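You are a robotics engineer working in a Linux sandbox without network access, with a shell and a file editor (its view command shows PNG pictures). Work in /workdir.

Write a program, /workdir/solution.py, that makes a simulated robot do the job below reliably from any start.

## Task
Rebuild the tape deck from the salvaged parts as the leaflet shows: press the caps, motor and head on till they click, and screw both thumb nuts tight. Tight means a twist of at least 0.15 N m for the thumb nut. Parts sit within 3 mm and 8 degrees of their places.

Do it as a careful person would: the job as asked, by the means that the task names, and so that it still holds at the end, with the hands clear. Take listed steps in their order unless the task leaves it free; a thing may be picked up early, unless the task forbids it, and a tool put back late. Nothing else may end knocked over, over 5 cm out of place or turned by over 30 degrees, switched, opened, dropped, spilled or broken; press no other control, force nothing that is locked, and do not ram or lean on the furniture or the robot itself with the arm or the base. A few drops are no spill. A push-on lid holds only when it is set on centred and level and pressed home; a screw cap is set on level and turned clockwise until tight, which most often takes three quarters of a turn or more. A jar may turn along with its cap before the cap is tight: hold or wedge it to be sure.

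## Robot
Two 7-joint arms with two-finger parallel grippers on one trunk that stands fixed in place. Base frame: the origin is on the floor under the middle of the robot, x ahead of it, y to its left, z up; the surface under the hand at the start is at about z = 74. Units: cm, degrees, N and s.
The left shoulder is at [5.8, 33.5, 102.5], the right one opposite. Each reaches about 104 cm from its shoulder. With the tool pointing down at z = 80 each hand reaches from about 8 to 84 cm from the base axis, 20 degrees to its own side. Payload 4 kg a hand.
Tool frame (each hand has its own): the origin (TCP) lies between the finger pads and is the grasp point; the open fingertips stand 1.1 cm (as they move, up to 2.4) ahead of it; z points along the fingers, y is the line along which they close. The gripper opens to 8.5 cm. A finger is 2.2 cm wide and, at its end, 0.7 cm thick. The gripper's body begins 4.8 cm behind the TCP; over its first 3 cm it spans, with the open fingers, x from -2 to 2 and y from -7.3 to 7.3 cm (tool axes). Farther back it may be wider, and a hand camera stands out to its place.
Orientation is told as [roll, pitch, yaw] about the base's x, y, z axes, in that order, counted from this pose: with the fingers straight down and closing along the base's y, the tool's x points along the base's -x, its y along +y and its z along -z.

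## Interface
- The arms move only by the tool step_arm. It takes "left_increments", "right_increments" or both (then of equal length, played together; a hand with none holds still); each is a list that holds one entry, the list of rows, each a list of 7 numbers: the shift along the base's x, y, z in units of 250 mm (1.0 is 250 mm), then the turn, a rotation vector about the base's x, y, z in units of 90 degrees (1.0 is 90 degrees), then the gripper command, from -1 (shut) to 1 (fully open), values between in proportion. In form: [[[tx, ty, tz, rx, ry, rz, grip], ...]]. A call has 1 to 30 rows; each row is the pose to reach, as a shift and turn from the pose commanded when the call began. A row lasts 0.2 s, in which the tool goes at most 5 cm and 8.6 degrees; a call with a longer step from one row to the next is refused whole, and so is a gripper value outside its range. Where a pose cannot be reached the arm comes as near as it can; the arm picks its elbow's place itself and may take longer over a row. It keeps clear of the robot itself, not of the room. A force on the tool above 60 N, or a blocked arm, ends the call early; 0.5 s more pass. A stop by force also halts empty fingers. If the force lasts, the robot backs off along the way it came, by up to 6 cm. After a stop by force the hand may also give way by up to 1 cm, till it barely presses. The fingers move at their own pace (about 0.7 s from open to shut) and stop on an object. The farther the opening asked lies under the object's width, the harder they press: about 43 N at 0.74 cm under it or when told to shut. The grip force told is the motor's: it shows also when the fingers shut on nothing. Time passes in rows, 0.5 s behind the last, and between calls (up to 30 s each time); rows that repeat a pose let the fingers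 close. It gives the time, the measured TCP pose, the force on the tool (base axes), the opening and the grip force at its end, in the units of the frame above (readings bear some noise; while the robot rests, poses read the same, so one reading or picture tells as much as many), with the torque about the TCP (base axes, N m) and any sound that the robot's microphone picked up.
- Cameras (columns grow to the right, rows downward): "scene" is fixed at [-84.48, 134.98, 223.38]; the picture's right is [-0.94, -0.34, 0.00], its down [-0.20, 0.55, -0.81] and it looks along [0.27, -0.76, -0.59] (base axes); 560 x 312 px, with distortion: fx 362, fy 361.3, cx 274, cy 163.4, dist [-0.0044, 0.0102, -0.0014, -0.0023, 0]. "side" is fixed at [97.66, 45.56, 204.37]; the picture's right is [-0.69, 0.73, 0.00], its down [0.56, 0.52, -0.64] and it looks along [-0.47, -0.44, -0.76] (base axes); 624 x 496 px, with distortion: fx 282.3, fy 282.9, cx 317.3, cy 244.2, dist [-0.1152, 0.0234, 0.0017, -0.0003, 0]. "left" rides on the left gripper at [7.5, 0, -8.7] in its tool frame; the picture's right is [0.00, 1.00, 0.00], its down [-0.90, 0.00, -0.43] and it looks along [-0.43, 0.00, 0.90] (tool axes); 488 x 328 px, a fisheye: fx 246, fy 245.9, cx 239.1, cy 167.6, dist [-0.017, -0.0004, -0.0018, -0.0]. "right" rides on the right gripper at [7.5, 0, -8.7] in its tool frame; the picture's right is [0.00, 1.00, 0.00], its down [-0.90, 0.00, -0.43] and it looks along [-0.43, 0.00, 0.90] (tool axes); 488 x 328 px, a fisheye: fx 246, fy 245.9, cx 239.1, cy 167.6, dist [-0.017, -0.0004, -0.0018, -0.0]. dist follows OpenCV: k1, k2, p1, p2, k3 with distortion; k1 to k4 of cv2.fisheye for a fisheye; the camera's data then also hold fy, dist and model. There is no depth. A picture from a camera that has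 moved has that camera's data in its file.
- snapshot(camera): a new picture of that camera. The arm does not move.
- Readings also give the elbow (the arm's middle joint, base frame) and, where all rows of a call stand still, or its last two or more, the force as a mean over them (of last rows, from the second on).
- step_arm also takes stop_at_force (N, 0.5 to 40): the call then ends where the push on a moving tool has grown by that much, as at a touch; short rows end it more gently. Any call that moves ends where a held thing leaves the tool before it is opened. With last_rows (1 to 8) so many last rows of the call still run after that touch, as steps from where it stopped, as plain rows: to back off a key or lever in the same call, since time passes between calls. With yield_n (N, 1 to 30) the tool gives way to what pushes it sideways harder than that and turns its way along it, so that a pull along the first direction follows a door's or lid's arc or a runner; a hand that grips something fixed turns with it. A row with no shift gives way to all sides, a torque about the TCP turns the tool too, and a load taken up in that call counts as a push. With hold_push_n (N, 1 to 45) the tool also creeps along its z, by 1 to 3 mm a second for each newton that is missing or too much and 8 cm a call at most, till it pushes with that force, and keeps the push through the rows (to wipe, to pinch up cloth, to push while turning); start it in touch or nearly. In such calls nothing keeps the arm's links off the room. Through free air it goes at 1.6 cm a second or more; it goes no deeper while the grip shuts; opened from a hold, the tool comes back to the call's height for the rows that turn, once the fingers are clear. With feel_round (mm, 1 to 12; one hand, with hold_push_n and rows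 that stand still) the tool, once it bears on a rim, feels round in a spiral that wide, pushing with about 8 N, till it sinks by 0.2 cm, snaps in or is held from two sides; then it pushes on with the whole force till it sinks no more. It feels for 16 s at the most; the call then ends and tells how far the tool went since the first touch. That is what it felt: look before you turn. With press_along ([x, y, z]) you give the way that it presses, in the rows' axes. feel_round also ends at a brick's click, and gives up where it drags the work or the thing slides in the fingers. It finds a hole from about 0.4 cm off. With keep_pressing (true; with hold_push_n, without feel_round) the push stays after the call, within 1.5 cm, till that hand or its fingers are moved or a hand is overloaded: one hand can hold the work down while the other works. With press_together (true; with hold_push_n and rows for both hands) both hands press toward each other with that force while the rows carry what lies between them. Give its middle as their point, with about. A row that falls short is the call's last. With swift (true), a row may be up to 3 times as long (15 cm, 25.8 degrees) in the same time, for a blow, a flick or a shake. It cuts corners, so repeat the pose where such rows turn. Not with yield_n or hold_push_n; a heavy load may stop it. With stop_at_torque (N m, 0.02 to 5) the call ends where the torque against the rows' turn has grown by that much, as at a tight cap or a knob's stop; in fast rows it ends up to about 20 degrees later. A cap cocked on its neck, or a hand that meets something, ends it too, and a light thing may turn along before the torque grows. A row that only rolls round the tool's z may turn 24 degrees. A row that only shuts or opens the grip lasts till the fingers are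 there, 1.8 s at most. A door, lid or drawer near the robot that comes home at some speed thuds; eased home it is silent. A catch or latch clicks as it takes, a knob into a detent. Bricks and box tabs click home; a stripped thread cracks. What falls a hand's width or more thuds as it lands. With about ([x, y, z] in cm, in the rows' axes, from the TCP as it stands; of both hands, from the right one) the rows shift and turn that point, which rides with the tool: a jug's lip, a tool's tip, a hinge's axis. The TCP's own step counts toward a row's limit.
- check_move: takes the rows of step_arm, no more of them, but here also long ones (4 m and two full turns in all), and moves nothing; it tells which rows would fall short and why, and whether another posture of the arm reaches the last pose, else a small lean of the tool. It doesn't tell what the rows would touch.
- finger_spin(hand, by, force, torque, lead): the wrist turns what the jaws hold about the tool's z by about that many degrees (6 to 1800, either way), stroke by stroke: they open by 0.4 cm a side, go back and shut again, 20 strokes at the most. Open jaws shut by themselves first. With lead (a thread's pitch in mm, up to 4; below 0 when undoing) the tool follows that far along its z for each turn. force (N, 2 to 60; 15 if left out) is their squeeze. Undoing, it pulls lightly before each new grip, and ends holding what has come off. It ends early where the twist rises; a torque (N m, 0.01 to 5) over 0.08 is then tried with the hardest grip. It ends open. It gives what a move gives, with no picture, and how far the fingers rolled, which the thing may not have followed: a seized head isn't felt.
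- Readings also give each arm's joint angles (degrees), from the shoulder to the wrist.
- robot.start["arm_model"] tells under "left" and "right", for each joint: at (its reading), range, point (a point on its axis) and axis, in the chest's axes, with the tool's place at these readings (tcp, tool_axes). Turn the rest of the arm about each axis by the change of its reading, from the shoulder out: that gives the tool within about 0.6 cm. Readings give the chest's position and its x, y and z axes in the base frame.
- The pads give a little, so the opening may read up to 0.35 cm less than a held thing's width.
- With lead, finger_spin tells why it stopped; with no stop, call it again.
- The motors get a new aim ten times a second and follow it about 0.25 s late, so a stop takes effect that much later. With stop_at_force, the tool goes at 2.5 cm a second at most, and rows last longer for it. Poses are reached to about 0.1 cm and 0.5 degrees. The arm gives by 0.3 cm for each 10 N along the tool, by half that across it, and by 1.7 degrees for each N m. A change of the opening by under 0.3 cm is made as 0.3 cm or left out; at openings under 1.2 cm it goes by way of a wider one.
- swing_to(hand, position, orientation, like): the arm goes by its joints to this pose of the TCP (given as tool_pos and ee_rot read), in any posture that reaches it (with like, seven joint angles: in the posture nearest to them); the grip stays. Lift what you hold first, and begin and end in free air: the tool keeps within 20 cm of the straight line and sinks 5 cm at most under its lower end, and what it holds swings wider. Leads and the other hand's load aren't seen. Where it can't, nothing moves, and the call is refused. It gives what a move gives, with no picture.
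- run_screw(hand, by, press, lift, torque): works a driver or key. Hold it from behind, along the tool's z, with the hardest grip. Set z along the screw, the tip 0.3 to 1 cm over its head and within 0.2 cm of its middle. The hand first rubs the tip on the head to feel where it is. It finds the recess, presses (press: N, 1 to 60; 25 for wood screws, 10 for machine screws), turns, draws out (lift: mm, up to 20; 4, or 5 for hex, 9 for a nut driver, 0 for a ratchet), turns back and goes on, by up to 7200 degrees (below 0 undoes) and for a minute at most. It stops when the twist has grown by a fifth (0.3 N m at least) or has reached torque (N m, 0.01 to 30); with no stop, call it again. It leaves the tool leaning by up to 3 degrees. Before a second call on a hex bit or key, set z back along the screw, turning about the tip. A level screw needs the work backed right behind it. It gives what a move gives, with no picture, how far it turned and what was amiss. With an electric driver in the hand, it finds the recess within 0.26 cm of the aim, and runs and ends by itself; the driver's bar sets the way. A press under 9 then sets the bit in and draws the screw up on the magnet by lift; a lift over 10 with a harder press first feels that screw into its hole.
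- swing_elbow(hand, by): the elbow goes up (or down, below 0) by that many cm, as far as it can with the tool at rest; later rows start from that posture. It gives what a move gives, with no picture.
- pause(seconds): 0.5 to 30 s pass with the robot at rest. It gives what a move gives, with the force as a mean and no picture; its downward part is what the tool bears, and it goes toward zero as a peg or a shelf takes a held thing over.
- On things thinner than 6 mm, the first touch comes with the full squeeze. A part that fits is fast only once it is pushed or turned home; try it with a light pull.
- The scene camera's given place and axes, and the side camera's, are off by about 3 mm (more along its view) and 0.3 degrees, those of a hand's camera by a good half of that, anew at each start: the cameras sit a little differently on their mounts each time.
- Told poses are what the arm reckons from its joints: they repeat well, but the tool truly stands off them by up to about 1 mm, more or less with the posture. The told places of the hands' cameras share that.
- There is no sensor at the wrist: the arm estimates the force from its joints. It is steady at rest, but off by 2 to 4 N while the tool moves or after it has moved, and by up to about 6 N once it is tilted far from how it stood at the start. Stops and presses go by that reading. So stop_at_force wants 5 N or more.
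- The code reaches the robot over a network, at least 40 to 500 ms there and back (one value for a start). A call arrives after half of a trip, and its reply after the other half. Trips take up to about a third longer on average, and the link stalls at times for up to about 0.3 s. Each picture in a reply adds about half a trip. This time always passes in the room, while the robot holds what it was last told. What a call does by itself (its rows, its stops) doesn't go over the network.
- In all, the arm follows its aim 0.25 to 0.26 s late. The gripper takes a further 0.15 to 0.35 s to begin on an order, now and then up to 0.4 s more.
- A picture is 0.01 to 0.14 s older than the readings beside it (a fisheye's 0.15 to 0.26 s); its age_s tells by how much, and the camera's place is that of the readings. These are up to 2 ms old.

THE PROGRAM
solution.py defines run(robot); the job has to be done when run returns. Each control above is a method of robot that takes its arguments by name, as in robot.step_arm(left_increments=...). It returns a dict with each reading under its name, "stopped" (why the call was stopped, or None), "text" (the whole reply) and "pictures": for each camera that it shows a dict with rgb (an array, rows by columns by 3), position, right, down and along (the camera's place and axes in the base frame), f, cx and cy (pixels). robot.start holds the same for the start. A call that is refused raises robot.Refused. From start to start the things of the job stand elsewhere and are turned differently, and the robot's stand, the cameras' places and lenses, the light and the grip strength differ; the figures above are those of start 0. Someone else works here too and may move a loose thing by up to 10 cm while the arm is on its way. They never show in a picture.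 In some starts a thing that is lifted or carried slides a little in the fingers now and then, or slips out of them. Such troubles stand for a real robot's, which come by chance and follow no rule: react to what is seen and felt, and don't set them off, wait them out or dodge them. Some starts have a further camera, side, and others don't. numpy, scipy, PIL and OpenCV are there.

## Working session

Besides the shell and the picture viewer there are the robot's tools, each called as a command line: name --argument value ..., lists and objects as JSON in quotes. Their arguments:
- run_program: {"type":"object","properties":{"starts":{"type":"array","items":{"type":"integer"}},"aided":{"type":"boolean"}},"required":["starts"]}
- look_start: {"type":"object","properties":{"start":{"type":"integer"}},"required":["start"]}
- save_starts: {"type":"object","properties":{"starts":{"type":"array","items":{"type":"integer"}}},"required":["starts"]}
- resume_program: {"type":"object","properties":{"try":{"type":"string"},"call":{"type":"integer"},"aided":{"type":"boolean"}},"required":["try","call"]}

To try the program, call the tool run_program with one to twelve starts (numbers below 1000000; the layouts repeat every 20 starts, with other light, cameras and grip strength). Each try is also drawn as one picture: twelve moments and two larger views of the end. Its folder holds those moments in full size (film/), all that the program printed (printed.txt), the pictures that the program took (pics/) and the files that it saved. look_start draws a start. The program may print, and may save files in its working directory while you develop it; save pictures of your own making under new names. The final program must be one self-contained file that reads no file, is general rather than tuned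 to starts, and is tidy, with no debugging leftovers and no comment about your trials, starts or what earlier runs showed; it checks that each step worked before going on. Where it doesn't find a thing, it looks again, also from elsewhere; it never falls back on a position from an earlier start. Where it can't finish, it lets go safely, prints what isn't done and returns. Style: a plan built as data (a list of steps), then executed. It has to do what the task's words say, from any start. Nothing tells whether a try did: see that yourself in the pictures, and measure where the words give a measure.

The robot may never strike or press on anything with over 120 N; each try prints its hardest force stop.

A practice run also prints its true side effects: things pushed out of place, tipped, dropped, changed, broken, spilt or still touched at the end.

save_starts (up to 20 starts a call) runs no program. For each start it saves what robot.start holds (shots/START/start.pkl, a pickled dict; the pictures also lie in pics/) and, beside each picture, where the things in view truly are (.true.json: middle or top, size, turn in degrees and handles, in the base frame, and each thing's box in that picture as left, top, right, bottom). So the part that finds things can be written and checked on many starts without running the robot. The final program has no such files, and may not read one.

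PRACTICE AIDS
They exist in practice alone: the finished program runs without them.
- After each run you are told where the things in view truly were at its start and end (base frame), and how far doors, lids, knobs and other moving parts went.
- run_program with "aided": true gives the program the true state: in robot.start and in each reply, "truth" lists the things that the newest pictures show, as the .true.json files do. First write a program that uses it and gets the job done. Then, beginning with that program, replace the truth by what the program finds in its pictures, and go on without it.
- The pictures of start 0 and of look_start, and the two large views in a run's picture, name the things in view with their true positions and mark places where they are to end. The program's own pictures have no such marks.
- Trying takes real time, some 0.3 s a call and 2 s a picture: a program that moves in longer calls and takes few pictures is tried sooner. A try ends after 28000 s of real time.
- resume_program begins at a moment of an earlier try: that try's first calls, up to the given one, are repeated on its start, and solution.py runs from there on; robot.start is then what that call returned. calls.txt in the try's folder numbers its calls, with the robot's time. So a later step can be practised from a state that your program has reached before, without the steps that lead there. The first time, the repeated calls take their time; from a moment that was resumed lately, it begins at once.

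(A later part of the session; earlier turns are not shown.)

run_program --starts '[84,85,86,87,88,89,90,91]' --aided true

```text
start 84: the program ran to its end; ended at 337 s after 186 calls; force stops 0; side effects: none; picture: runs/025_start84/film.png
truly, at the start (base frame, cm): reel table middle [48.9, 16.4, 75.1], turned -176.0 degrees; idler gear middle [65.5, 21.9, 75.0], turned -62.0 degrees; guide roller middle [48.9, 0.6, 75.2], turned -175.0 degrees; reel table middle [47.1, 27.4, 75.1], turned -51.0 degrees; idler gear middle [77.8, 1.1, 75.0], turned 119.0 degrees; guide roller middle [63.0, -25.3, 75.2], turned -116.0 degrees; cam gear middle [47.5, 41.1, 75.0], turned -43.0 degrees; capstan flywheel middle [55.2, -33.3, 75.1], turned -177.0 degrees; pinch roller middle [55.5, -18.3, 75.0], turned -1.0 degrees; lower drum middle [44.7, -17.7, 74.9], turned 6.0 degrees; upper drum middle [70.4, -41.8, 74.8], turned 178.0 degrees; cross brace middle [72.5, 29.0, 75.8], turned -90.0 degrees; loading motor middle [56.3, 25.8, 75.2], turned 141.0 degrees; audio head middle [51.8, -25.3, 74.8], turned -101.0 degrees; drum cap middle [69.9, -32.3, 74.7], turned -47.0 degrees; reel cap middle [40.7, 21.8, 74.6], turned -13.0 degrees
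truly, at the end (base frame, cm): reel table middle [58.0, 6.2, 77.7], turned -175.0 degrees; idler gear middle [58.0, 1.9, 77.6], turned -64.0 degrees; guide roller middle [48.9, 0.6, 75.2], turned -175.0 degrees; reel table middle [68.1, 20.8, 75.8], turned -50.0 degrees; idler gear middle [58.1, -1.8, 77.6], turned 91.0 degrees; guide roller middle [63.0, -25.3, 75.2], turned -116.0 degrees; cam gear middle [47.5, 41.1, 75.0], turned -43.0 degrees; capstan flywheel middle [55.2, -33.3, 75.1], turned -177.0 degrees; pinch roller middle [55.5, -18.3, 75.0], turned -1.0 degrees; lower drum middle [44.7, -17.7, 74.9], turned 6.0 degrees; upper drum middle [70.4, -41.8, 74.8], turned 178.0 degrees; cross brace middle [72.5, 29.0, 75.8], turned -90.0 degrees; loading motor middle [56.3, 25.8, 75.2], turned 141.0 degrees; audio head middle [51.8, -25.3, 74.8], turned -101.0 degrees; drum cap middle [69.9, -32.3, 74.7], turned -47.0 degrees; reel cap middle [40.7, 21.8, 74.6], turned -13.0 degrees
Traceback (most recent call last):
  File "solution.py", line 2259, in run
    try: _run(Spy(robot))
         ~~~~^^^^^^^^^^^^
  File "solution.py", line 2199, in run
    fitter.fit(steps[0])
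    ~~~~~~~~~~^^^^^^^^^^
  File "solution.py", line 2320, in fit2
    fit(self, step)
    ~~~^^^^^^^^^^^^
  File "solution.py", line 2301, in fit
    try: _fit(self, step)
         ~~~~^^^^^^^^^^^^
  File "solution.py", line 1910, in fit
    arm = self.fetch(step)
  File "solution.py", line 1972, in fetch
    part = self.choose(step)
  File "solution.py", line 1937, in choose
    parts = sorted(self.rover.find(step.kind),
                   ~~~~~~~~~~~~~~~^^^^^^^^^^^
  File "solution.py", line 1885, in find
    look()
    ~~~~^^
  File "solution.py", line 2231, in new
    t = time.process_time(); r = old(*a, **k); after(r, time.process_time() - t, *a); return r
                                               ~~~~~^^^^^^^^^^^^^^^^^^^^^^^^^^^^^^^^
TypeError: <lambda>() missing 1 required positional argument: 'height'
pics 33 cpu 27 real 239

start 85: the program ran to its end; ended at 222 s after 107 calls; force stops 0; side effects: none; picture: runs/025_start85/film.png
truly, at the start (base frame, cm): reel table middle [38.8, 28.2, 75.1], turned 128.0 degrees; idler gear middle [63.9, 33.6, 75.0], turned -131.0 degrees; guide roller middle [33.1, 15.7, 75.2], turned -125.0 degrees; reel table middle [45.2, 46.5, 75.1], turned 14.0 degrees; idler gear middle [52.4, 35.0, 75.0], turned -2.0 degrees; guide roller middle [28.5, -5.5, 75.2], turned -82.0 degrees; cam gear middle [48.9, 27.2, 75.0], turned 75.0 degrees; capstan flywheel middle [57.1, -15.9, 75.1], turned -33.0 degrees; pinch roller middle [32.3, -40.6, 75.0], turned 25.0 degrees; lower drum middle [30.9, 1.7, 74.9], turned 173.0 degrees; upper drum middle [38.8, -34.3, 74.8], turned -85.0 degrees; cross brace middle [57.5, 34.0, 75.8], turned -90.0 degrees; loading motor middle [62.8, 19.9, 75.2],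 turned -6.0 degrees; audio head middle [45.2, -30.2, 74.8], turned -41.0 degrees; drum cap middle [61.9, 0.6, 74.7], turned 28.0 degrees; reel cap middle [30.1, 11.5, 74.6], turned -26.0 degrees
truly, at the end (base frame, cm): reel table middle [38.8, 28.2, 75.1], turned 128.0 degrees; idler gear middle [48.7, 21.9, 75.2], turned 125.0 degrees; guide roller middle [33.1, 15.7, 75.2], turned -125.0 degrees; reel table middle [45.2, 46.5, 75.1], turned 14.0 degrees; idler gear middle [52.4, 35.0, 75.0], turned -2.0 degrees; guide roller middle [28.5, -5.5, 75.2], turned -82.0 degrees; cam gear middle [48.8, 27.7, 75.0], turned 76.0 degrees; capstan flywheel middle [57.1, -15.9, 75.1], turned -33.0 degrees; pinch roller middle [32.3, -40.6, 75.0], turned 25.0 degrees; lower drum middle [30.9, 1.7, 74.9], turned 173.0 degrees; upper drum middle [38.8, -34.3, 74.8], turned -85.0 degrees; cross brace middle [57.5, 34.0, 75.8], turned -90.0 degrees; loading motor middle [62.8, 19.9, 75.2], turned -6.0 degrees; audio head middle [45.2, -30.2, 74.8], turned -41.0 degrees; drum cap middle [61.9, 0.6, 74.7], turned 28.0 degrees; reel cap middle [30.1, 11.5, 74.6], turned -26.0 degrees
Traceback (most recent call last):
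  File "solution.py", line 2259, in run
    try: _run(Spy(robot))
         ~~~~^^^^^^^^^^^^
  File "solution.py", line 2199, in run
    fitter.fit(steps[0])
    ~~~~~~~~~~^^^^^^^^^^
  File "solution.py", line 2320, in fit2
    fit(self, step)
    ~~~^^^^^^^^^^^^
  File "solution.py", line 2301, in fit
    try: _fit(self, step)
         ~~~~^^^^^^^^^^^^
  File "solution.py", line 1910, in fit
    arm = self.fetch(step)
  File "solution.py", line 1972, in fetch
    part = self.choose(step)
  File "solution.py", line 1937, in choose
    parts = sorted(self.rover.find(step.kind),
                   ~~~~~~~~~~~~~~~^^^^^^^^^^^
  File "solution.py", line 1885, in find
    look()
    ~~~~^^
  File "solution.py", line 2231, in new
    t = time.process_time(); r = old(*a, **k); after(r, time.process_time() - t, *a); return r
                                               ~~~~~^^^^^^^^^^^^^^^^^^^^^^^^^^^^^^^^
TypeError: <lambda>() missing 1 required positional argument: 'height'
pics 26 cpu 18 real 146

start 86: the program ran to its end; ended at 247 s after 120 calls; force stops 0; side effects: none; picture: runs/025_start86/film.png
truly, at the start (base frame, cm): reel table middle [42.6, 17.3, 75.1], turned 30.0 degrees; idler gear middle [90.9, 23.5, 75.0], turned -81.0 degrees; guide roller middle [79.9, -7.4, 75.2], turned 121.0 degrees; reel table middle [57.3, 27.8, 75.1], turned -121.0 degrees; idler gear middle [77.1, 17.4, 75.0], turned -10.0 degrees; guide roller middle [66.9, -28.7, 75.2], turned -120.0 degrees; cam gear middle [60.2, 39.8, 75.0], turned -162.0 degrees; capstan flywheel middle [48.5, -18.3, 75.1], turned -86.0 degrees; pinch roller middle [74.2, -35.5, 75.0], turned 114.0 degrees; lower drum middle [67.3, -21.9, 74.9], turned -14.0 degrees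; upper drum middle [44.5, -5.5, 74.8], turned -173.0 degrees; cross brace middle [72.5, 29.0, 75.8], turned -90.0 degrees; loading motor middle [79.2, 9.4, 75.2], turned 80.0 degrees; audio head middle [63.6, -16.0, 74.8], turned -172.0 degrees; drum cap middle [43.1, 10.5, 74.7], turned 16.0 degrees; reel cap middle [48.8, 29.7, 74.6], turned 39.0 degrees
truly, at the end (base frame, cm): reel table middle [42.6, 17.3, 75.1], turned 30.0 degrees; idler gear middle [90.9, 23.5, 75.0], turned -81.0 degrees; guide roller middle [79.9, -7.4, 75.2], turned 121.0 degrees; reel table middle [57.3, 27.8, 75.1], turned -121.0 degrees; idler gear middle [60.1, -1.3, 77.8], turned -71.0 degrees; guide roller middle [66.9, -28.7, 75.2], turned -120.0 degrees; cam gear middle [60.2, 39.8, 75.0], turned -162.0 degrees; capstan flywheel middle [48.5, -18.3, 75.1], turned -86.0 degrees; pinch roller middle [74.2, -35.5, 75.0], turned 114.0 degrees; lower drum middle [67.3, -21.9, 74.9], turned -14.0 degrees; upper drum middle [44.5, -5.5, 74.8], turned -173.0 degrees; cross brace middle [72.5, 29.0, 75.8], turned -90.0 degrees; loading motor middle [79.2, 9.4, 75.2], turned 80.0 degrees; audio head middle [63.6, -16.0, 74.8], turned -172.0 degrees; drum cap middle [43.1, 10.5, 74.7], turned 16.0 degrees; reel cap middle [48.8, 29.7, 74.6], turned 39.0 degrees
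Traceback (most recent call last):
  File "solution.py", line 2259, in run
    try: _run(Spy(robot))
         ~~~~^^^^^^^^^^^^
  File "solution.py", line 2199, in run
    fitter.fit(steps[0])
    ~~~~~~~~~~^^^^^^^^^^
  File "solution.py", line 2320, in fit2
    fit(self, step)
    ~~~^^^^^^^^^^^^
  File "solution.py", line 2301, in fit
    try: _fit(self, step)
         ~~~~^^^^^^^^^^^^
  File "solution.py", line 1910, in fit
    arm = self.fetch(step)
  File "solution.py", line 1972, in fetch
    part = self.choose(step)
  File "solution.py", line 1937, in choose
    parts = sorted(self.rover.find(step.kind),
                   ~~~~~~~~~~~~~~~^^^^^^^^^^^
  File "solution.py", line 1885, in find
    look()
    ~~~~^^
  File "solution.py", line 2231, in new
    t = time.process_time(); r = old(*a, **k); after(r, time.process_time() - t, *a); return r
                                               ~~~~~^^^^^^^^^^^^^^^^^^^^^^^^^^^^^^^^
TypeError: <lambda>() missing 1 required positional argument: 'height'
pics 26 cpu 20 real 159

start 87: the program ran to its end; ended at 262 s after 110 calls; force stops 0; side effects: none; picture: runs/025_start87/film.png
truly, at the start (base frame, cm): reel table middle [28.1, 10.5, 75.1], turned 17.0 degrees; idler gear middle [72.7, 14.5, 75.0], turned -78.0 degrees; guide roller middle [49.3, -46.2, 75.2], turned 164.0 degrees; reel table middle [43.3, 17.5, 75.1], turned 158.0 degrees; idler gear middle [65.7, 27.7, 75.0], turned -33.0 degrees; guide roller middle [34.6, -8.1, 75.2], turned 46.0 degrees; cam gear middle [39.8, 27.5, 75.0], turned 162.0 degrees; capstan flywheel middle [31.6, -17.3, 75.1], turned 31.0 degrees; pinch roller middle [48.7, -40.1, 75.0], turned -162.0 degrees; lower drum middle [38.9, -31.8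, 74.9], turned 17.0 degrees; upper drum middle [36.4, -42.6, 74.8], turned -38.0 degrees; cross brace middle [57.5, 19.0, 75.8], turned -90.0 degrees; loading motor middle [28.5, -6.9, 75.2], turned 167.0 degrees; audio head middle [47.2, -29.9, 74.8], turned 136.0 degrees; drum cap middle [30.8, -33.1, 74.7], turned -20.0 degrees; reel cap middle [53.5, 14.3, 74.6], turned -21.0 degrees
truly, at the end (base frame, cm): reel table middle [28.1, 10.5, 75.1], turned 17.0 degrees; idler gear middle [72.7, 14.5, 75.0], turned -78.0 degrees; reel table middle [43.3, 17.5, 75.1], turned 158.0 degrees; idler gear middle [54.9, -8.4, 77.6], turned -3.0 degrees; guide roller middle [34.6, -8.1, 75.2], turned 46.0 degrees; cam gear middle [39.8, 27.5, 75.0], turned 162.0 degrees; capstan flywheel middle [31.6, -17.3, 75.1], turned 31.0 degrees; pinch roller middle [48.7, -40.1, 75.0], turned -162.0 degrees; lower drum middle [38.9, -31.8, 74.9], turned 17.0 degrees; upper drum middle [36.4, -42.6, 74.8], turned -38.0 degrees; cross brace middle [57.5, 19.0, 75.8], turned -90.0 degrees; loading motor middle [28.5, -6.9, 75.2], turned 167.0 degrees; audio head middle [47.2, -29.9, 74.8], turned 136.0 degrees; reel cap middle [53.5, 14.3, 74.6], turned -21.0 degrees; thumb nut middle [53.0, -34.4, 74.7], turned 27.0 degrees; reel cap middle [52.9, 8.2, 74.6], turned 14.0 degrees
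Traceback (most recent call last):
  File "solution.py", line 2259, in run
    try: _run(Spy(robot))
         ~~~~^^^^^^^^^^^^
  File "solution.py", line 2199, in run
    fitter.fit(steps[0])
    ~~~~~~~~~~^^^^^^^^^^
  File "solution.py", line 2320, in fit2
    fit(self, step)
    ~~~^^^^^^^^^^^^
  File "solution.py", line 2301, in fit
    try: _fit(self, step)
         ~~~~^^^^^^^^^^^^
  File "solution.py", line 1910, in fit
    arm = self.fetch(step)
  File "solution.py", line 1972, in fetch
    part = self.choose(step)
  File "solution.py", line 1937, in choose
    parts = sorted(self.rover.find(step.kind),
                   ~~~~~~~~~~~~~~~^^^^^^^^^^^
  File "solution.py", line 1885, in find
    look()
    ~~~~^^
  File "solution.py", line 2231, in new
    t = time.process_time(); r = old(*a, **k); after(r, time.process_time() - t, *a); return r
                                               ~~~~~^^^^^^^^^^^^^^^^^^^^^^^^^^^^^^^^
TypeError: <lambda>() missing 1 required positional argument: 'height'
pics 26 cpu 19 real 157

start 88: the program ran to its end; ended at 261 s after 123 calls; force stops 0; side effects: none; picture: runs/025_start88/film.png
truly, at the start (base frame, cm): reel table middle [37.9, -5.6, 75.1], turned 36.0 degrees; idler gear middle [42.9, 14.0, 75.0], turned -90.0 degrees; guide roller middle [44.2, -7.5, 75.2], turned 65.0 degrees; reel table middle [50.5, 28.8, 75.1], turned 103.0 degrees; idler gear middle [72.7, 10.9, 75.0], turned 125.0 degrees; guide roller middle [49.2, -42.4, 75.2], turned 28.0 degrees; cam gear middle [60.3, 33.0, 75.0], turned 12.0 degrees; capstan flywheel middle [37.8, -32.0, 75.1], turned 157.0 degrees; pinch roller middle [65.3, -30.5, 75.0], turned 9.0 degrees; lower drum middle [42.2, -14.9, 74.9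], turned 133.0 degrees; upper drum middle [60.1, -55.3, 74.8], turned 0.0 degrees; cross brace middle [67.5, 24.0, 75.8], turned -90.0 degrees; loading motor middle [43.2, 20.3, 75.2], turned -55.0 degrees; audio head middle [42.1, -25.1, 74.8], turned -89.0 degrees; drum cap middle [50.8, -30.3, 74.7], turned 108.0 degrees; reel cap middle [63.2, 20.7, 74.6], turned -53.0 degrees
truly, at the end (base frame, cm): reel table middle [37.9, -5.6, 75.1], turned 36.0 degrees; reel table middle [50.5, 28.8, 75.1], turned 103.0 degrees; idler gear middle [58.4, 26.4, 75.0], turned -107.0 degrees; guide roller middle [49.2, -42.4, 75.2], turned 28.0 degrees; cam gear middle [60.3, 33.0, 75.0], turned 12.0 degrees; capstan flywheel middle [37.8, -32.0, 75.1], turned 157.0 degrees; pinch roller middle [65.3, -30.5, 75.0], turned 9.0 degrees; lower drum middle [42.2, -14.9, 74.9], turned 133.0 degrees; upper drum middle [60.1, -55.3, 74.8], turned 0.0 degrees; cross brace middle [67.5, 24.0, 75.8], turned -90.0 degrees; loading motor middle [43.2, 20.3, 75.2], turned -55.0 degrees; audio head middle [42.1, -25.1, 74.8], turned -89.0 degrees; drum cap middle [50.8, -30.3, 74.7], turned 108.0 degrees; reel cap middle [63.1, 20.6, 74.6], turned -53.0 degrees; thumb nut middle [66.3, -25.8, 74.7], turned 93.0 degrees; reel cap middle [55.1, 12.1, 74.6], turned -112.0 degrees
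Traceback (most recent call last):
  File "solution.py", line 2259, in run
    try: _run(Spy(robot))
         ~~~~^^^^^^^^^^^^
  File "solution.py", line 2199, in run
    fitter.fit(steps[0])
    ~~~~~~~~~~^^^^^^^^^^
  File "solution.py", line 2320, in fit2
    fit(self, step)
    ~~~^^^^^^^^^^^^
  File "solution.py", line 2301, in fit
    try: _fit(self, step)
         ~~~~^^^^^^^^^^^^
  File "solution.py", line 1910, in fit
    arm = self.fetch(step)
  File "solution.py", line 1972, in fetch
    part = self.choose(step)
  File "solution.py", line 1937, in choose
    parts = sorted(self.rover.find(step.kind),
                   ~~~~~~~~~~~~~~~^^^^^^^^^^^
  File "solution.py", line 1885, in find
    look()
    ~~~~^^
  File "solution.py", line 2231, in new
    t = time.process_time(); r = old(*a, **k); after(r, time.process_time() - t, *a); return r
                                               ~~~~~^^^^^^^^^^^^^^^^^^^^^^^^^^^^^^^^
TypeError: <lambda>() missing 1 required positional argument: 'height'
pics 26 cpu 18 real 166

start 89: the program ran to its end; ended at 290 s after 156 calls; force stops 0; side effects: none; picture: runs/025_start89/film.png
truly, at the start (base frame, cm): reel table middle [45.2, 37.9, 75.1], turned 65.0 degrees; idler gear middle [32.2, -7.9, 75.0], turned -32.0 degrees; guide roller middle [49.1, -21.9, 75.2], turned -119.0 degrees; reel table middle [33.3, 7.1, 75.1], turned -90.0 degrees; idler gear middle [44.0, 19.1, 75.0], turned 91.0 degrees; guide roller middle [58.6, -34.9, 75.2], turned 161.0 degrees; cam gear middle [37.5, 21.1, 75.0], turned -125.0 degrees; capstan flywheel middle [42.8, -38.8, 75.1], turned 101.0 degrees; pinch roller middle [58.6, -28.8, 75.0], turned 8.0 degrees; lower drum middle [38.1, -24.3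, 74.9], turned -108.0 degrees; upper drum middle [66.5, -10.1, 74.8], turned -90.0 degrees; cross brace middle [62.5, 29.0, 75.8], turned -90.0 degrees; loading motor middle [36.1, -0.4, 75.2], turned -107.0 degrees; audio head middle [53.9, -18.9, 74.8], turned 120.0 degrees; drum cap middle [73.0, -33.6, 74.7], turned 136.0 degrees; reel cap middle [43.8, 24.2, 74.6], turned 41.0 degrees
truly, at the end (base frame, cm): reel table middle [45.2, 37.9, 75.1], turned 65.0 degrees; idler gear middle [48.1, -1.8, 77.6], turned -30.0 degrees; guide roller middle [49.1, -21.9, 75.2], turned -119.0 degrees; reel table middle [43.7, 17.2, 75.7], turned -58.0 degrees; idler gear middle [48.0, 1.8, 77.6], turned 91.0 degrees; guide roller middle [58.6, -34.9, 75.2], turned 161.0 degrees; cam gear middle [37.5, 21.1, 75.0], turned -125.0 degrees; capstan flywheel middle [42.8, -38.8, 75.1], turned 101.0 degrees; pinch roller middle [58.6, -28.8, 75.0], turned 8.0 degrees; lower drum middle [38.1, -24.3, 74.9], turned -108.0 degrees; upper drum middle [66.5, -10.1, 74.8], turned -90.0 degrees; cross brace middle [62.5, 29.0, 75.8], turned -90.0 degrees; loading motor middle [36.1, -0.4, 75.2], turned -107.0 degrees; audio head middle [53.9, -18.9, 74.8], turned 120.0 degrees; drum cap middle [73.0, -33.6, 74.7], turned 136.0 degrees; reel cap middle [43.8, 24.2, 74.6], turned 41.0 degrees
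Traceback (most recent call last):
  File "solution.py", line 2259, in run
    try: _run(Spy(robot))
         ~~~~^^^^^^^^^^^^
  File "solution.py", line 2199, in run
    fitter.fit(steps[0])
    ~~~~~~~~~~^^^^^^^^^^
  File "solution.py", line 2320, in fit2
    fit(self, step)
    ~~~^^^^^^^^^^^^
  File "solution.py", line 2301, in fit
    try: _fit(self, step)
         ~~~~^^^^^^^^^^^^
  File "solution.py", line 1910, in fit
    arm = self.fetch(step)
  File "solution.py", line 1972, in fetch
    part = self.choose(step)
  File "solution.py", line 1937, in choose
    parts = sorted(self.rover.find(step.kind),
                   ~~~~~~~~~~~~~~~^^^^^^^^^^^
  File "solution.py", line 1885, in find
    look()
    ~~~~^^
  File "solution.py", line 2231, in new
    t = time.process_time(); r = old(*a, **k); after(r, time.process_time() - t, *a); return r
                                               ~~~~~^^^^^^^^^^^^^^^^^^^^^^^^^^^^^^^^
TypeError: <lambda>() missing 1 required positional argument: 'height'
pics 32 cpu 23 real 192

start 90: the program ran to its end; ended at 332 s after 186 calls; force stops 0; side effects: none; picture: runs/025_start90/film.png
truly, at the start (base frame, cm): reel table middle [40.8, 7.2, 75.1], turned 121.0 degrees; idler gear middle [48.5, 1.9, 75.0], turned 122.0 degrees; guide roller middle [50.3, 16.4, 75.2], turned -29.0 degrees; reel table middle [45.8, 23.3, 75.1], turned 141.0 degrees; idler gear middle [84.5, 31.7, 75.0], turned 56.0 degrees; guide roller middle [47.1, -24.8, 75.2], turned 13.0 degrees; cam gear middle [44.4, 41.8, 75.0], turned 82.0 degrees; capstan flywheel middle [46.6, -11.2, 75.1], turned 66.0 degrees; pinch roller middle [57.0, -46.7, 75.0], turned 2.0 degrees; lower drum middle [73.8, -16.2, 74.9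], turned -164.0 degrees; upper drum middle [66.5, -28.5, 74.8], turned -94.0 degrees; cross brace middle [72.5, 34.0, 75.8], turned -90.0 degrees; loading motor middle [60.6, 38.1, 75.2], turned -27.0 degrees; audio head middle [76.5, -30.8, 74.8], turned 31.0 degrees; drum cap middle [45.9, -3.3, 74.7], turned -13.0 degrees; reel cap middle [55.5, 41.0, 74.6], turned -43.0 degrees
truly, at the end (base frame, cm): reel table middle [67.0, 22.6, 75.1], turned 122.0 degrees; idler gear middle [58.1, 6.8, 77.6], turned 121.0 degrees; guide roller middle [50.3, 16.4, 75.2], turned -29.0 degrees; reel table middle [58.1, 11.2, 77.7], turned 143.0 degrees; idler gear middle [58.0, 3.2, 77.6], turned -1.0 degrees; guide roller middle [47.1, -24.8, 75.2], turned 13.0 degrees; cam gear middle [44.4, 41.8, 75.0], turned 82.0 degrees; capstan flywheel middle [46.6, -11.2, 75.1], turned 66.0 degrees; pinch roller middle [57.0, -46.7, 75.0], turned 2.0 degrees; lower drum middle [73.8, -16.2, 74.9], turned -164.0 degrees; upper drum middle [66.5, -28.5, 74.8], turned -94.0 degrees; cross brace middle [72.5, 34.0, 75.8], turned -90.0 degrees; loading motor middle [60.6, 38.1, 75.2], turned -27.0 degrees; audio head middle [76.5, -30.8, 74.8], turned 31.0 degrees; drum cap middle [45.9, -3.3, 74.7], turned -13.0 degrees; reel cap middle [55.5, 41.0, 74.6], turned -43.0 degrees
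Traceback (most recent call last):
  File "solution.py", line 2259, in run
    try: _run(Spy(robot))
         ~~~~^^^^^^^^^^^^
  File "solution.py", line 2199, in run
    fitter.fit(steps[0])
    ~~~~~~~~~~^^^^^^^^^^
  File "solution.py", line 2320, in fit2
    fit(self, step)
    ~~~^^^^^^^^^^^^
  File "solution.py", line 2301, in fit
    try: _fit(self, step)
         ~~~~^^^^^^^^^^^^
  File "solution.py", line 1910, in fit
    arm = self.fetch(step)
  File "solution.py", line 1972, in fetch
    part = self.choose(step)
  File "solution.py", line 1937, in choose
    parts = sorted(self.rover.find(step.kind),
                   ~~~~~~~~~~~~~~~^^^^^^^^^^^
  File "solution.py", line 1885, in find
    look()
    ~~~~^^
  File "solution.py", line 2231, in new
    t = time.process_time(); r = old(*a, **k); after(r, time.process_time() - t, *a); return r
                                               ~~~~~^^^^^^^^^^^^^^^^^^^^^^^^^^^^^^^^
TypeError: <lambda>() missing 1 required positional argument: 'height'
pics 33 cpu 22 real 229

start 91: the program ran to its end; ended at 228 s after 110 calls; force stops 0; side effects: none; picture: runs/025_start91/film.png
truly, at the start (base frame, cm): reel table middle [59.9, 26.8, 75.1], turned -78.0 degrees; idler gear middle [50.7, 30.3, 75.0], turned 1.0 degrees; guide roller middle [52.4, -32.7, 75.2], turned 38.0 degrees; reel table middle [40.7, 27.0, 75.1], turned 99.0 degrees; idler gear middle [39.4, 36.7, 75.0], turned -19.0 degrees; guide roller middle [68.7, -1.2, 75.2], turned 23.0 degrees; cam gear middle [45.6, 41.6, 75.0], turned 178.0 degrees; capstan flywheel middle [66.1, -17.8, 75.1], turned 31.0 degrees; pinch roller middle [57.7, -29.3, 75.0], turned 107.0 degrees; lower drum middle [56.5, -17.1, 74.9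], turned 161.0 degrees; upper drum middle [39.8, -38.3, 74.8], turned -168.0 degrees; cross brace middle [67.5, 34.0, 75.8], turned -90.0 degrees; loading motor middle [68.7, 15.2, 75.2], turned 68.0 degrees; audio head middle [71.6, -25.4, 74.8], turned 104.0 degrees; drum cap middle [64.3, -24.7, 74.7], turned 42.0 degrees; reel cap middle [74.7, 30.8, 74.6], turned -129.0 degrees
truly, at the end (base frame, cm): reel table middle [59.9, 26.8, 75.1], turned -77.0 degrees; idler gear middle [62.6, 21.6, 75.2], turned 0.0 degrees; guide roller middle [52.4, -32.7, 75.2], turned 38.0 degrees; reel table middle [40.7, 27.0, 75.1], turned 99.0 degrees; idler gear middle [39.4, 36.7, 75.0], turned -19.0 degrees; guide roller middle [68.7, -1.2, 75.2], turned 23.0 degrees; cam gear middle [45.6, 41.6, 75.0], turned 178.0 degrees; capstan flywheel middle [66.1, -17.8, 75.1], turned 31.0 degrees; pinch roller middle [57.7, -29.3, 75.0], turned 107.0 degrees; lower drum middle [56.5, -17.1, 74.9], turned 161.0 degrees; upper drum middle [39.8, -38.3, 74.8], turned -168.0 degrees; cross brace middle [67.5, 34.0, 75.8], turned -90.0 degrees; loading motor middle [68.7, 15.2, 75.2], turned 68.0 degrees; audio head middle [71.6, -25.4, 74.8], turned 104.0 degrees; drum cap middle [64.3, -24.7, 74.7], turned 42.0 degrees; reel cap middle [74.7, 30.8, 74.6], turned -129.0 degrees
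Traceback (most recent call last):
  File "solution.py", line 2259, in run
    try: _run(Spy(robot))
         ~~~~^^^^^^^^^^^^
  File "solution.py", line 2199, in run
    fitter.fit(steps[0])
    ~~~~~~~~~~^^^^^^^^^^
  File "solution.py", line 2320, in fit2
    fit(self, step)
    ~~~^^^^^^^^^^^^
  File "solution.py", line 2301, in fit
    try: _fit(self, step)
         ~~~~^^^^^^^^^^^^
  File "solution.py", line 1910, in fit
    arm = self.fetch(step)
  File "solution.py", line 1972, in fetch
    part = self.choose(step)
  File "solution.py", line 1937, in choose
    parts = sorted(self.rover.find(step.kind),
                   ~~~~~~~~~~~~~~~^^^^^^^^^^^
  File "solution.py", line 1885, in find
    look()
    ~~~~^^
  File "solution.py", line 2231, in new
    t = time.process_time(); r = old(*a, **k); after(r, time.process_time() - t, *a); return r
                                               ~~~~~^^^^^^^^^^^^^^^^^^^^^^^^^^^^^^^^
TypeError: <lambda>() missing 1 required positional argument: 'height'
pics 26 cpu 17 real 141
```

```bash
cd /workdir; cat build.sh; cat src/devtail.py; cat src/x_drop2.py; wc -l src/*.py
```

```text
#!/bin/sh
# build.sh [dev [extra.py]]
cd /workdir
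if [ "$1" = dev ]; then cat src/p[0-9]_*.py src/devtail.py $2 > solution.py; else cat src/p[0-9]_*.py > solution.py; fi
python3 -c "import ast;ast.parse(open('solution.py').read())" && wc -l solution.py


# ======== DEV ONLY
import pickle, time, traceback
np.set_printoptions(precision=2, suppress=True, linewidth=170)
REC = dict(calls=[], notes=[])
def NOTE(line): open('trace.txt', 'a').write(f"{len(REC['calls'])} {line}\n")
class Spy:
    def __init__(s, r): s.r = r; s.start = r.start; s.Refused = r.Refused; REC['start'] = r.start
    def __getattr__(s, k):
        def f(**kw):
            try: L = getattr(s.r, k)(**kw)
            except s.r.Refused as e:
                NOTE(f'   REFUSED {k} {e}'); raise
            REC['calls'].append((k, kw, L))
            if k != 'snapshot':
                e = [l[:200] for l in L['text'].split('\n') if not l.startswith(('left_', 'right_', 'chest', 't:', 'stopped in row', 'stops so far', 'heard: snap')) and 'joints allow' not in l]
                if e or L['stopped'] and 'as much as was asked' not in L['stopped']: NOTE(f"   # {k} {L['stopped']} {e}")
            return L
        return f
_print = print
def print(*a): _print(f"[{len(REC['calls'])}]", *a); NOTE('!! ' + ' '.join(map(str, a)))
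def ang(T): yaw = bearing(T.rot[:, 1]) - 90; z = turn(UP, -yaw) @ T.rot[:, 2]; return round(wrap(yaw)), round(np.degrees(np.arctan2(-z[0], -z[2])))
def spy_on(cls, name, after):
    old = getattr(cls, name)
    def new(*a, **k):
        t = time.process_time(); r = old(*a, **k); after(r, time.process_time() - t, *a); return r
    setattr(cls, name, new)
spy_on(Fitter, '__init__', lambda r, t, F, robot: REC.update(F=F))
spy_on(Planner, 'next_hop', lambda h, t, P, part, step: NOTE(f"plan {part.kind.name} at {part.middle} lean {part.lean:.0f}: " + (f"{h.grasp.arm.name} {'final' if h.final else 'stage'} pick {ang(h.grasp.tool)} held {h.grasp.held.pos} open {h.grasp.opening:.1f} put {ang(h.put)} {h.put.pos} cruise {h.route[0].pos[2]:.1f}" if h else 'NONE') + f" {t:.1f}s"))
_check = Fitter.check_hold
def log_hand(arm, view, weight):
    old = arm.load.pose; _check(arm, view, weight); r = arm.load.pose
    if abs(r.pos[0] - old.pos[0]) > .05 or weight < .4: NOTE(f"   in hand {r.pos} from {old.pos} w {arm.opening}")
    REC['notes'].append(dict(tag='hand', n=len(REC['calls']), kind=arm.load.kind.name, arm=arm.name, held=tuple(old), seen=tuple(r)))
Fitter.check_hold = staticmethod(log_hand)
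spy_on(Fitter, 'seat', lambda r, t, F, arm, step: NOTE(f"   seated d={arm.tool.pos - F.hop.put.pos} F={arm.reading('force')} {'snap' if arm.clicked else ''}"))
spy_on(Fitter, 'press', lambda r, t, F, arm, step, spot: NOTE(f"   pressed proud={r:.2f} {'snap' if arm.clicked else ''}"))
spy_on(Arm, 'push', lambda r, t, arm, force, *a: NOTE(f"   push {force} F={arm.reading('force')} {'snap' if arm.clicked else ''}"))
spy_on(Rover, 'look_at', lambda r, t, R, point, height, *a: NOTE(f"   look_at {point} {height} {r and r.tool.pos}"))
spy_on(Arm, 'look', lambda v, t, arm: setattr(v, 'n', len(REC['calls'])))
def log_exam(r, t, R, kind, point, sights=()):
    T = {(tuple(x['centre']), x['tilt']) for c in REC['calls'][-14:] for x in c[2].get('truth') or [] if kind.name in x['name'] and apart(x['centre'], point) < 15}
    P = [f"{p.kind.name} {p.middle} lean {p.lean:.0f}{'*' * bool(p.astray)}" for p in R.bench.parts if p.examined and apart(p.middle, point) < 4]
    NOTE(f"   examine{' DECK' * bool(sights)} {kind.name} at {point}: {P} truth {T} {t:.0f}s")
spy_on(Rover, 'examine', log_exam)
def log_brace(r, t, R, point):
    T = {(tuple(x['centre']), x['yaw'], x['tilt']) for c in REC['calls'][-30:] for x in c[2].get('truth') or [] if 'brace' in x['name']}
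    NOTE(f"   examine BRACE at {point}: {[f'{p.kind.name} {p.middle} lean {p.lean:.0f}' + '*' * bool(p.astray) + f' yaw {bearing(p.pose.rot[:, 0]):.0f}' for p in R.bench.of_kind(BRACE)]} truth {T} {t:.0f}s")
spy_on(Rover, 'search_brace', log_brace)
spy_on(Planner, 'drag', lambda d, t, P, part: NOTE(f"   drag {part.kind.name} {part.middle} " + (f'{d[0].name} {d[1].pos} {ang(d[1])} {d[2]}' if d else 'NONE')))
_run = run
def run(robot):
    t = time.time()
    try: _run(Spy(robot))
    except Exception: traceback.print_exc()
    F = REC.pop('F'); B = F.bench
    REC.update(deck=B.deck and tuple(B.deck), level=B.level, cams={a.name: (a.camera.mount, a.camera.tint, a.offset) for a in F.arms},
               parts=[(p.kind.name, p.middle, p.seen_from) for p in B.parts], room=B.map.room.astype(np.float16), inland=B.map.inland.astype(np.float16))
    pickle.dump(REC, open('rec.pkl', 'wb'))
    print('pics', sum(c[0] == 'snapshot' for c in REC['calls']), 'cpu', round(time.process_time()), 'real', round(time.time() - t))

# ---- dev: lets go of parts on their way (brace several times, others by obstacles) to practise the recovery
_carry, _fit = Fitter.carry, Fitter.fit
STATE = dict(drop=0, n=0); SHARE, ON_DECK, BRACE_DROPS = .3, .4, 3
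def carry(self, arm):
    if not (self.hop.final and STATE['drop']): return _carry(self, arm)
    STATE['drop'] -= 1; rng = STATE['rng']; a, b = self.hop.route; B = self.bench; kind = arm.load.kind; speed = 2
    arm.go(a)
    if kind is BRACE:
        way = (b.pos - a.pos) / np.linalg.norm(b.pos - a.pos); u = rng.uniform(.1, 1.05)
        end = Pose(a.pos + (b.pos - a.pos) * u, turn(rotation(a.rot, b.rot), min(u, 1)) @ a.rot)
    elif rng.random() < ON_DECK:
        arm.go(b); spot = B.deck([rng.uniform(-9, 8), rng.uniform(-14, 14), 0]); way = turn(UP, rng.uniform(0, 360))[:, 0]
        end = Pose(np.array([*spot[:2], max(b.pos[2], 85.5)]), b.rot)
    else:
        arm.go(b); speed = .3
        if arm.side > 0 and rng.random() < .5: spot = B.deck([9.5 - kind.radius - .2, rng.uniform(20, 38), 0]); way = X
        else: spot = B.deck([rng.uniform(-8, 6), arm.side * (14.8 + kind.radius + .2), 0]); way = -arm.side * Y
        rot = turn(b.rot[:, 1], -50 * (kind.length > kind.radius)) @ b.rot
        end = Pose(np.array([*spot[:2], 80.5]) - rot @ arm.load.middle, rot)
        try: arm.go(Pose(np.array([*end.pos[:2], 88.]), rot))
        except Setback: end = arm.tool
        if B.gaps([end], hand_skin(0, WIDE), B.solids())[0] < .7: end = end.shifted(4 * UP)
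    try: arm.go(end.shifted(-speed * way))
    except Setback: pass
    load, arm.load = arm.load, None; arm.asked = min(arm.opening + 2, WIDE)
    try: arm.follow(line(arm.tool, end.shifted(speed * way), speed / 2))
    except Setback: pass
    arm.follow([arm.tool] * 6)
    if load: arm.dropped = Part(load.kind, end @ load.pose)
    self.hop = None
    raise Setback('TEST')
def fit(self, step):
    rng = STATE.setdefault('rng', np.random.default_rng(int(abs(self.arms[0].robot.start['pictures']['left']['rgb'].sum()))))
    STATE['drop'] = BRACE_DROPS if step.kind is BRACE else int(rng.random() < SHARE)
    try: _fit(self, step)
    except Stuck as e:
        _print('SKIP', step.kind.name, e, len(REC['calls'])); NOTE(f'SKIP {step.kind.name} {e}'); self.recover(); self.bench.wanted.remove(step.kind)
        STATE['n'] += 1
        if STATE['n'] > 2 or step.kind is BRACE: raise
Fitter.carry, Fitter.fit = carry, fit
def print(*a):
    NOTE('!! ' + ' '.join(map(str, a)))
    if a[0].startswith(('Stopped', 'The', 'pics')): _print(*a)
_next = Planner.next_hop
def next_hop(self, part, step):
    if STATE.get('force') and part.examined and part.lean > 1 and part.kind is not BRACE:
        self.margin = 0.
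        if part.seen_from == 0: STATE['force'] = False
        return None
    return _next(self, part, step)
Planner.next_hop = next_hop
def fit2(self, step):
    STATE['force'] = 'rng' in STATE and STATE['rng'].random() < .6
    fit(self, step)
Fitter.fit = fit2
    59 src/arm0.py
    61 src/devtail.py
    22 src/e0.py
   238 src/p1_base.py
   272 src/p2_view.py
   477 src/p3_find.py
   209 src/p4_arm.py
   189 src/p5_bench.py
   290 src/p6_plan.py
   213 src/p7_hands.py
   316 src/p8_work.py
    73 src/x_data.py
    34 src/x_drop.py
    56 src/x_drop2.py
     6 src/x_survey.py
  2515 total
```

```bash
cd /workdir; cat src/p7_hands.py
```

```text
# ---------------------------------------------------------------- moving about and looking

class Rover:
    """Takes the empty hands about, one at a time, and finds things with their cameras."""
    OVERVIEW = np.array([(50, 2, 104), (50, 28, 104), (66, 40, 104), (50, 52, 104)])   # for the left hand
    ROUND_DECK = ((90, 0, 9), (90, 0, -1), (0, 4, 6), (180, -4, 6), (-90, 0, 1), (-90, 0, -9))   # yaw, x, y

    def __init__(self, arms, bench):
        self.arms, self.bench = arms, bench
        self.empty_deck = {}                # each hand's close views of the chassis as it came

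    def travel(self, arm, goal, opening=WIDE):
        for other in self.arms:
            if other is not arm and not other.parked:
                self.park(other)
        arm.parked = False
        self.cross(arm, goal, opening)

    def park(self, arm):
        self.cross(arm, Pose(np.array([32., arm.side * 58, 110.]), attitude(arm.side * 90)), WIDE)
        arm.parked = True

    def cross(self, arm, goal, opening):
        """Up into clear air, across by the joints, and down again."""
        shape = hand_skin(arm.asked, opening)
        start = self.bench.lifted(arm.tool, shape)
        for rise in (0, 5, 10):
            if start.pos[2] + rise > arm.tool.pos[2] + .3:
                arm.go(start.shifted(rise * UP))
            arm.grip(opening)
            if swings := self.clear_way(arm, self.bench.lifted(goal, shape), shape):
                for stop, angles in swings:
                    arm.swing(stop, angles)
                return arm.go(goal)
        raise Setback('no clear way leads there')

    def clear_way(self, arm, end, shape):
        """The fewest swings, as (pose, posture), that lead to a pose and keep the hand high, or None."""
        bench, chain, start, solids = self.bench, arm.chain, arm.tool, self.bench.solids()
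        needed = min(.9, *bench.gaps([start, end], shape, solids)) - .1
        home = Pose(np.array([36., arm.side * 24, 108.]), attitude(arm.side * 90))
        halfway = Pose((start.pos + end.pos) / 2 + 7 * UP, end.rot)
        leave, arrive = ([[]] + [[pose.shifted(by)] for by in (7 * UP, 3 * UP - 9 * X, 18 * UP)]
                         for pose in (start, end))
        ways = [a + b + c + [end] for a, b, c in product(leave, ([], [halfway], [home]), arrive)]
        for stops in sorted(ways, key=len):
            postures = [chain.posture(stop) for stop in stops]
            if any(angles is None for angles in postures):
                continue
            sweep = [chain.forward(angles)[0] for a, b in zip([arm.angles] + postures, postures)
                     for angles in np.linspace(a, b, int(np.abs((b - a) * (4, 4, 4, 4, 3, 3, 1)).max() / 12) + 2)]
            if (min(tool(shape)[:, 2].min() for tool in sweep) > bench.level + bench.low - 1.5
                    and bench.gaps(sweep[1:-1] or [end], shape, solids).min() > needed):
                return list(zip(stops, postures))
        return None

    def is_free(self, arm, tool):
        shape = hand_skin(0, WIDE)
        return (strain(arm, tool) is not None and strain(arm, self.bench.lifted(tool, shape)) is not None
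                and self.bench.gaps([tool], shape, self.bench.solids())[0] > .8)

    def view_of(self, point, height, yaws):
        """A view of a point from about this height, or as nearly so as a hand can; None if none can."""
        options = []
        for arm, yaw, tilt, aside in product(self.arms, yaws, (0, 25), lattice(10, 10, 5).reshape(-1, 3)):
            rot = attitude(yaw, tilt)
            tool = Pose(point + aside - rot @ (.3 * (height - 6), 0, height), rot)
            options.append((arm.effort(rot) + tilt / 25 + np.linalg.norm(aside) / 6, (arm, tool)))
        for _, (arm, tool) in cheapest_first(options, lambda way: strain(*way) if self.is_free(*way) else None):
            self.travel(arm, tool)
            return arm.look()
        return None

    def views_round(self, point, height):
        """Views of a point from as many of three sides as the hands can reach."""
        views = [self.view_of(point, height, (yaw - 30, yaw, yaw + 30)) for yaw in (30, 150, 270)]
        return [view for view in views if view]

    def look_at(self, point, height, yaws=range(0, 360, 30), afresh=None):
        """Takes a view of a point and notes what it shows."""
        if view := self.view_of(point, height, yaws):
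            self.bench.observe(view, afresh)
        return view

    def survey(self):
        """Maps the bench from above till the chassis is found; gives each arm's views."""
        bench = self.bench
        views = {arm: [arm.view(arm.robot.start['pictures'][arm.name])] for arm in self.arms}
        for aside in (0 * X, -9 * X, 6 * X + 8 * Y):
            for arm in self.arms:
                for place in self.OVERVIEW + aside:
                    self.travel(arm, Pose(place * (1, arm.side, 1), attitude(arm.side * 90)))
                    views[arm].append(arm.look())
                arm.camera.tint = bench_tint(views[arm], bench.level)
                for view in views[arm]:
                    bench.map.add(view, bench.level)
            bench.deck = find_deck(bench.map, sum(views.values(), []), bench.level)
            if bench.deck:
                bench.map.settle([BOARD.at(bench.deck)])
                return views
        raise Stuck('the chassis was not found')

    def get_bearings(self):
        """Finds the chassis, calibrates both hands on it and lists the parts."""
        bench, views = self.bench, self.survey()
        decks = {arm: self.calibrate(arm, views[arm]) for arm in reversed(self.arms)}
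        bench.deck = Pose(np.mean([deck.pos for deck in decks.values()], axis=0),
                          Rotation.from_matrix([deck.rot for deck in decks.values()]).mean().as_matrix())
        for arm, deck in decks.items():
            arm.offset = bench.deck.pos - deck.pos
            for view in views[arm] + self.empty_deck[arm]:
                view.told, view.tool = view.told.shifted(arm.offset), view.tool.shifted(arm.offset)
        bench.level = bench.deck.pos[2] - PLATE_HEIGHT
        bench.fixed = placed(CHASSIS, bench.deck)
        for view in sorted(sum(views.values(), []), key=lambda view: -view.eye[1]):
            bench.observe(view)

    def calibrate(self, arm, overviews):
        """Looks at the plate from all round and touches it; gives the chassis's pose as this arm has it."""
        guess, views = self.bench.deck, self.empty_deck.setdefault(arm, [])
        for height in (10, 13, 16):
            for yaw, x, y in self.ROUND_DECK:
                tool = Pose(guess([x, arm.side * y, height]), guess.rot @ attitude(arm.side * yaw))
                if self.is_free(arm, tool):
                    self.travel(arm, tool)
                    views.append(arm.look())
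            sightings = [(view, find_marks(view, match_plate(view, guess)[1])) for view in views + overviews]
            if deck := calibrate(sightings, guess, .5):
                break
        else:
            raise Stuck('the marks on the plate were not found')
        touch = Pose(deck([-7, 0, fingertip(0)]), deck.rot @ attitude(arm.side * 90))
        self.travel(arm, touch.shifted(1.5 * UP), 0)
        if not arm.feel(touch.shifted(-1.2 * UP), 6, .1):
            raise Stuck('the plate was not felt')
        deck = deck.shifted(UP * (arm.tool.pos[2] - touch.pos[2]))
        return calibrate(sightings, deck, .01) or deck

    def examine(self, kind, point, sights=()):
        """Looks at a spot from three sides to tell how a fallen part lies there, or which like part it is."""
        bench, views = self.bench, self.views_round(point, 8)
        bench.familiar.append(point)
        forgotten = bench.forget(point, kind.radius + 1.2, kind)
        kinds = [other for other in KINDS if other in bench.wanted and other is not BRACE
                 and (other is kind or any(old.kind is other for old in forgotten)
                      or not sights and .7 < other.radius / kind.radius < 1.4)]
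        part = bench.locate(kind, kinds, point, views, sights)
        if part is None:
            bench.parts += [old for old in forgotten if old.kind is not kind]
        elif part.kind is not kind:                 # the one sought may lean on it
            bench.locate(kind, [kind], point, views, sights)

    def search_deck(self, kind):
        """Looks for a part that has fallen on to the chassis, by what has changed there."""
        bench, sights = self.bench, []
        arm = max(self.arms, key=lambda arm: len(self.empty_deck[arm]) - arm.parked / 2)
        for earlier in self.empty_deck[arm][:6]:
            self.travel(arm, earlier.tool)
            view = arm.look()
            sights.append((view, bench.discount(view, earlier, kind)))
        places = bench.deck(np.concatenate([lattice(13, 18, .3) + z * UP for z in np.arange(-2, 6.5, .4)]))
        gaps = np.min([solid.distance(places) for solid in bench.fixed if solid.half[0] > .5]
                      + [places[..., 2] - bench.level], axis=0)
        possible = (gaps > .4) & (gaps < kind.radius + 1.2)
        for point in bench.familiar:
            possible &= np.linalg.norm(places - point, axis=-1) > 1.5
        self.examine(kind, likeliest(sights, kind, places, possible), sights)

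    def search_brace(self, point):
        """Looks at a spot from three sides to tell how the fallen brace lies there."""
        bench, spot = self.bench, np.array([*point[:2], self.bench.level])
        bench.parts = [part for part in bench.parts if part.kind is not BRACE]
        views = self.views_round(spot, 18)
        brace = len(views) > 1 and BraceLocator(views, bench.level, placed(CHASSIS[:2], bench.deck)).best(spot)
        if brace and bench.map.at(bench.map.room, brace.middle) > 0:
            bench.parts.append(brace)

    def hunt(self, kind):
        """Yields the looks to take for a missing kind, the likeliest first."""
        bench, on_deck = self.bench, []
        if bench.has_fallen(kind):
            on_deck = [partial(self.search_brace, bench.deck.pos) if kind is BRACE else partial(self.search_deck, kind)]
        if kind.name in bench.lost:
            last = np.array([*bench.lost[kind.name][:2], bench.level])
            look = self.search_brace if on_deck and kind is BRACE else partial(self.look_at, height=17)
            looks = [partial(look, last + 9 * aside) for aside in (0 * X, Y, -Y, -X, X)]
            near = BOARD.at(bench.deck).distance(last) < 5
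            yield from looks[:1] + on_deck * bool(near) + looks[1:] + on_deck
        for part in sorted(bench.parts, key=lambda part: (part.kind is not kind, apart(part.middle, bench.deck.pos))):
            doubtful = part.kind is kind or len(bench.of_kind(part.kind)) > bench.wanted.count(part.kind)
            if doubtful and part in bench.parts and part.seen_from > 22 and apart(part.middle, bench.deck.pos) < 60:
                yield partial(self.look_at, part.middle, 8)
        for y, x in product((14, 28, 42, 0, -14, -28, -42, -56), (-14, 4, 22)):
            point = np.array([*bench.deck([x, y, 0])[:2], bench.level])
            if bench.map.at(bench.map.inland, point) > 0:
                yield partial(self.look_at, point, 17)
        yield from on_deck

    def find(self, kind):
        """The loose parts of a kind that have been seen well; looks for one, or after a fall for all."""
        bench, looks = self.bench, self.hunt(kind)
        needed = bench.wanted.count(kind) if bench.has_fallen(kind) else 1
        examine = self.search_brace if kind is BRACE else partial(self.examine, kind)
        while len(bench.well_seen(kind)) < needed:
            if bench.has_fallen(kind) and (suspects := bench.suspects(kind)):
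                examine(suspects[0].middle)
            elif look := next(looks, None):
                look()
            else:
                break
        return bench.well_seen(kind)
```

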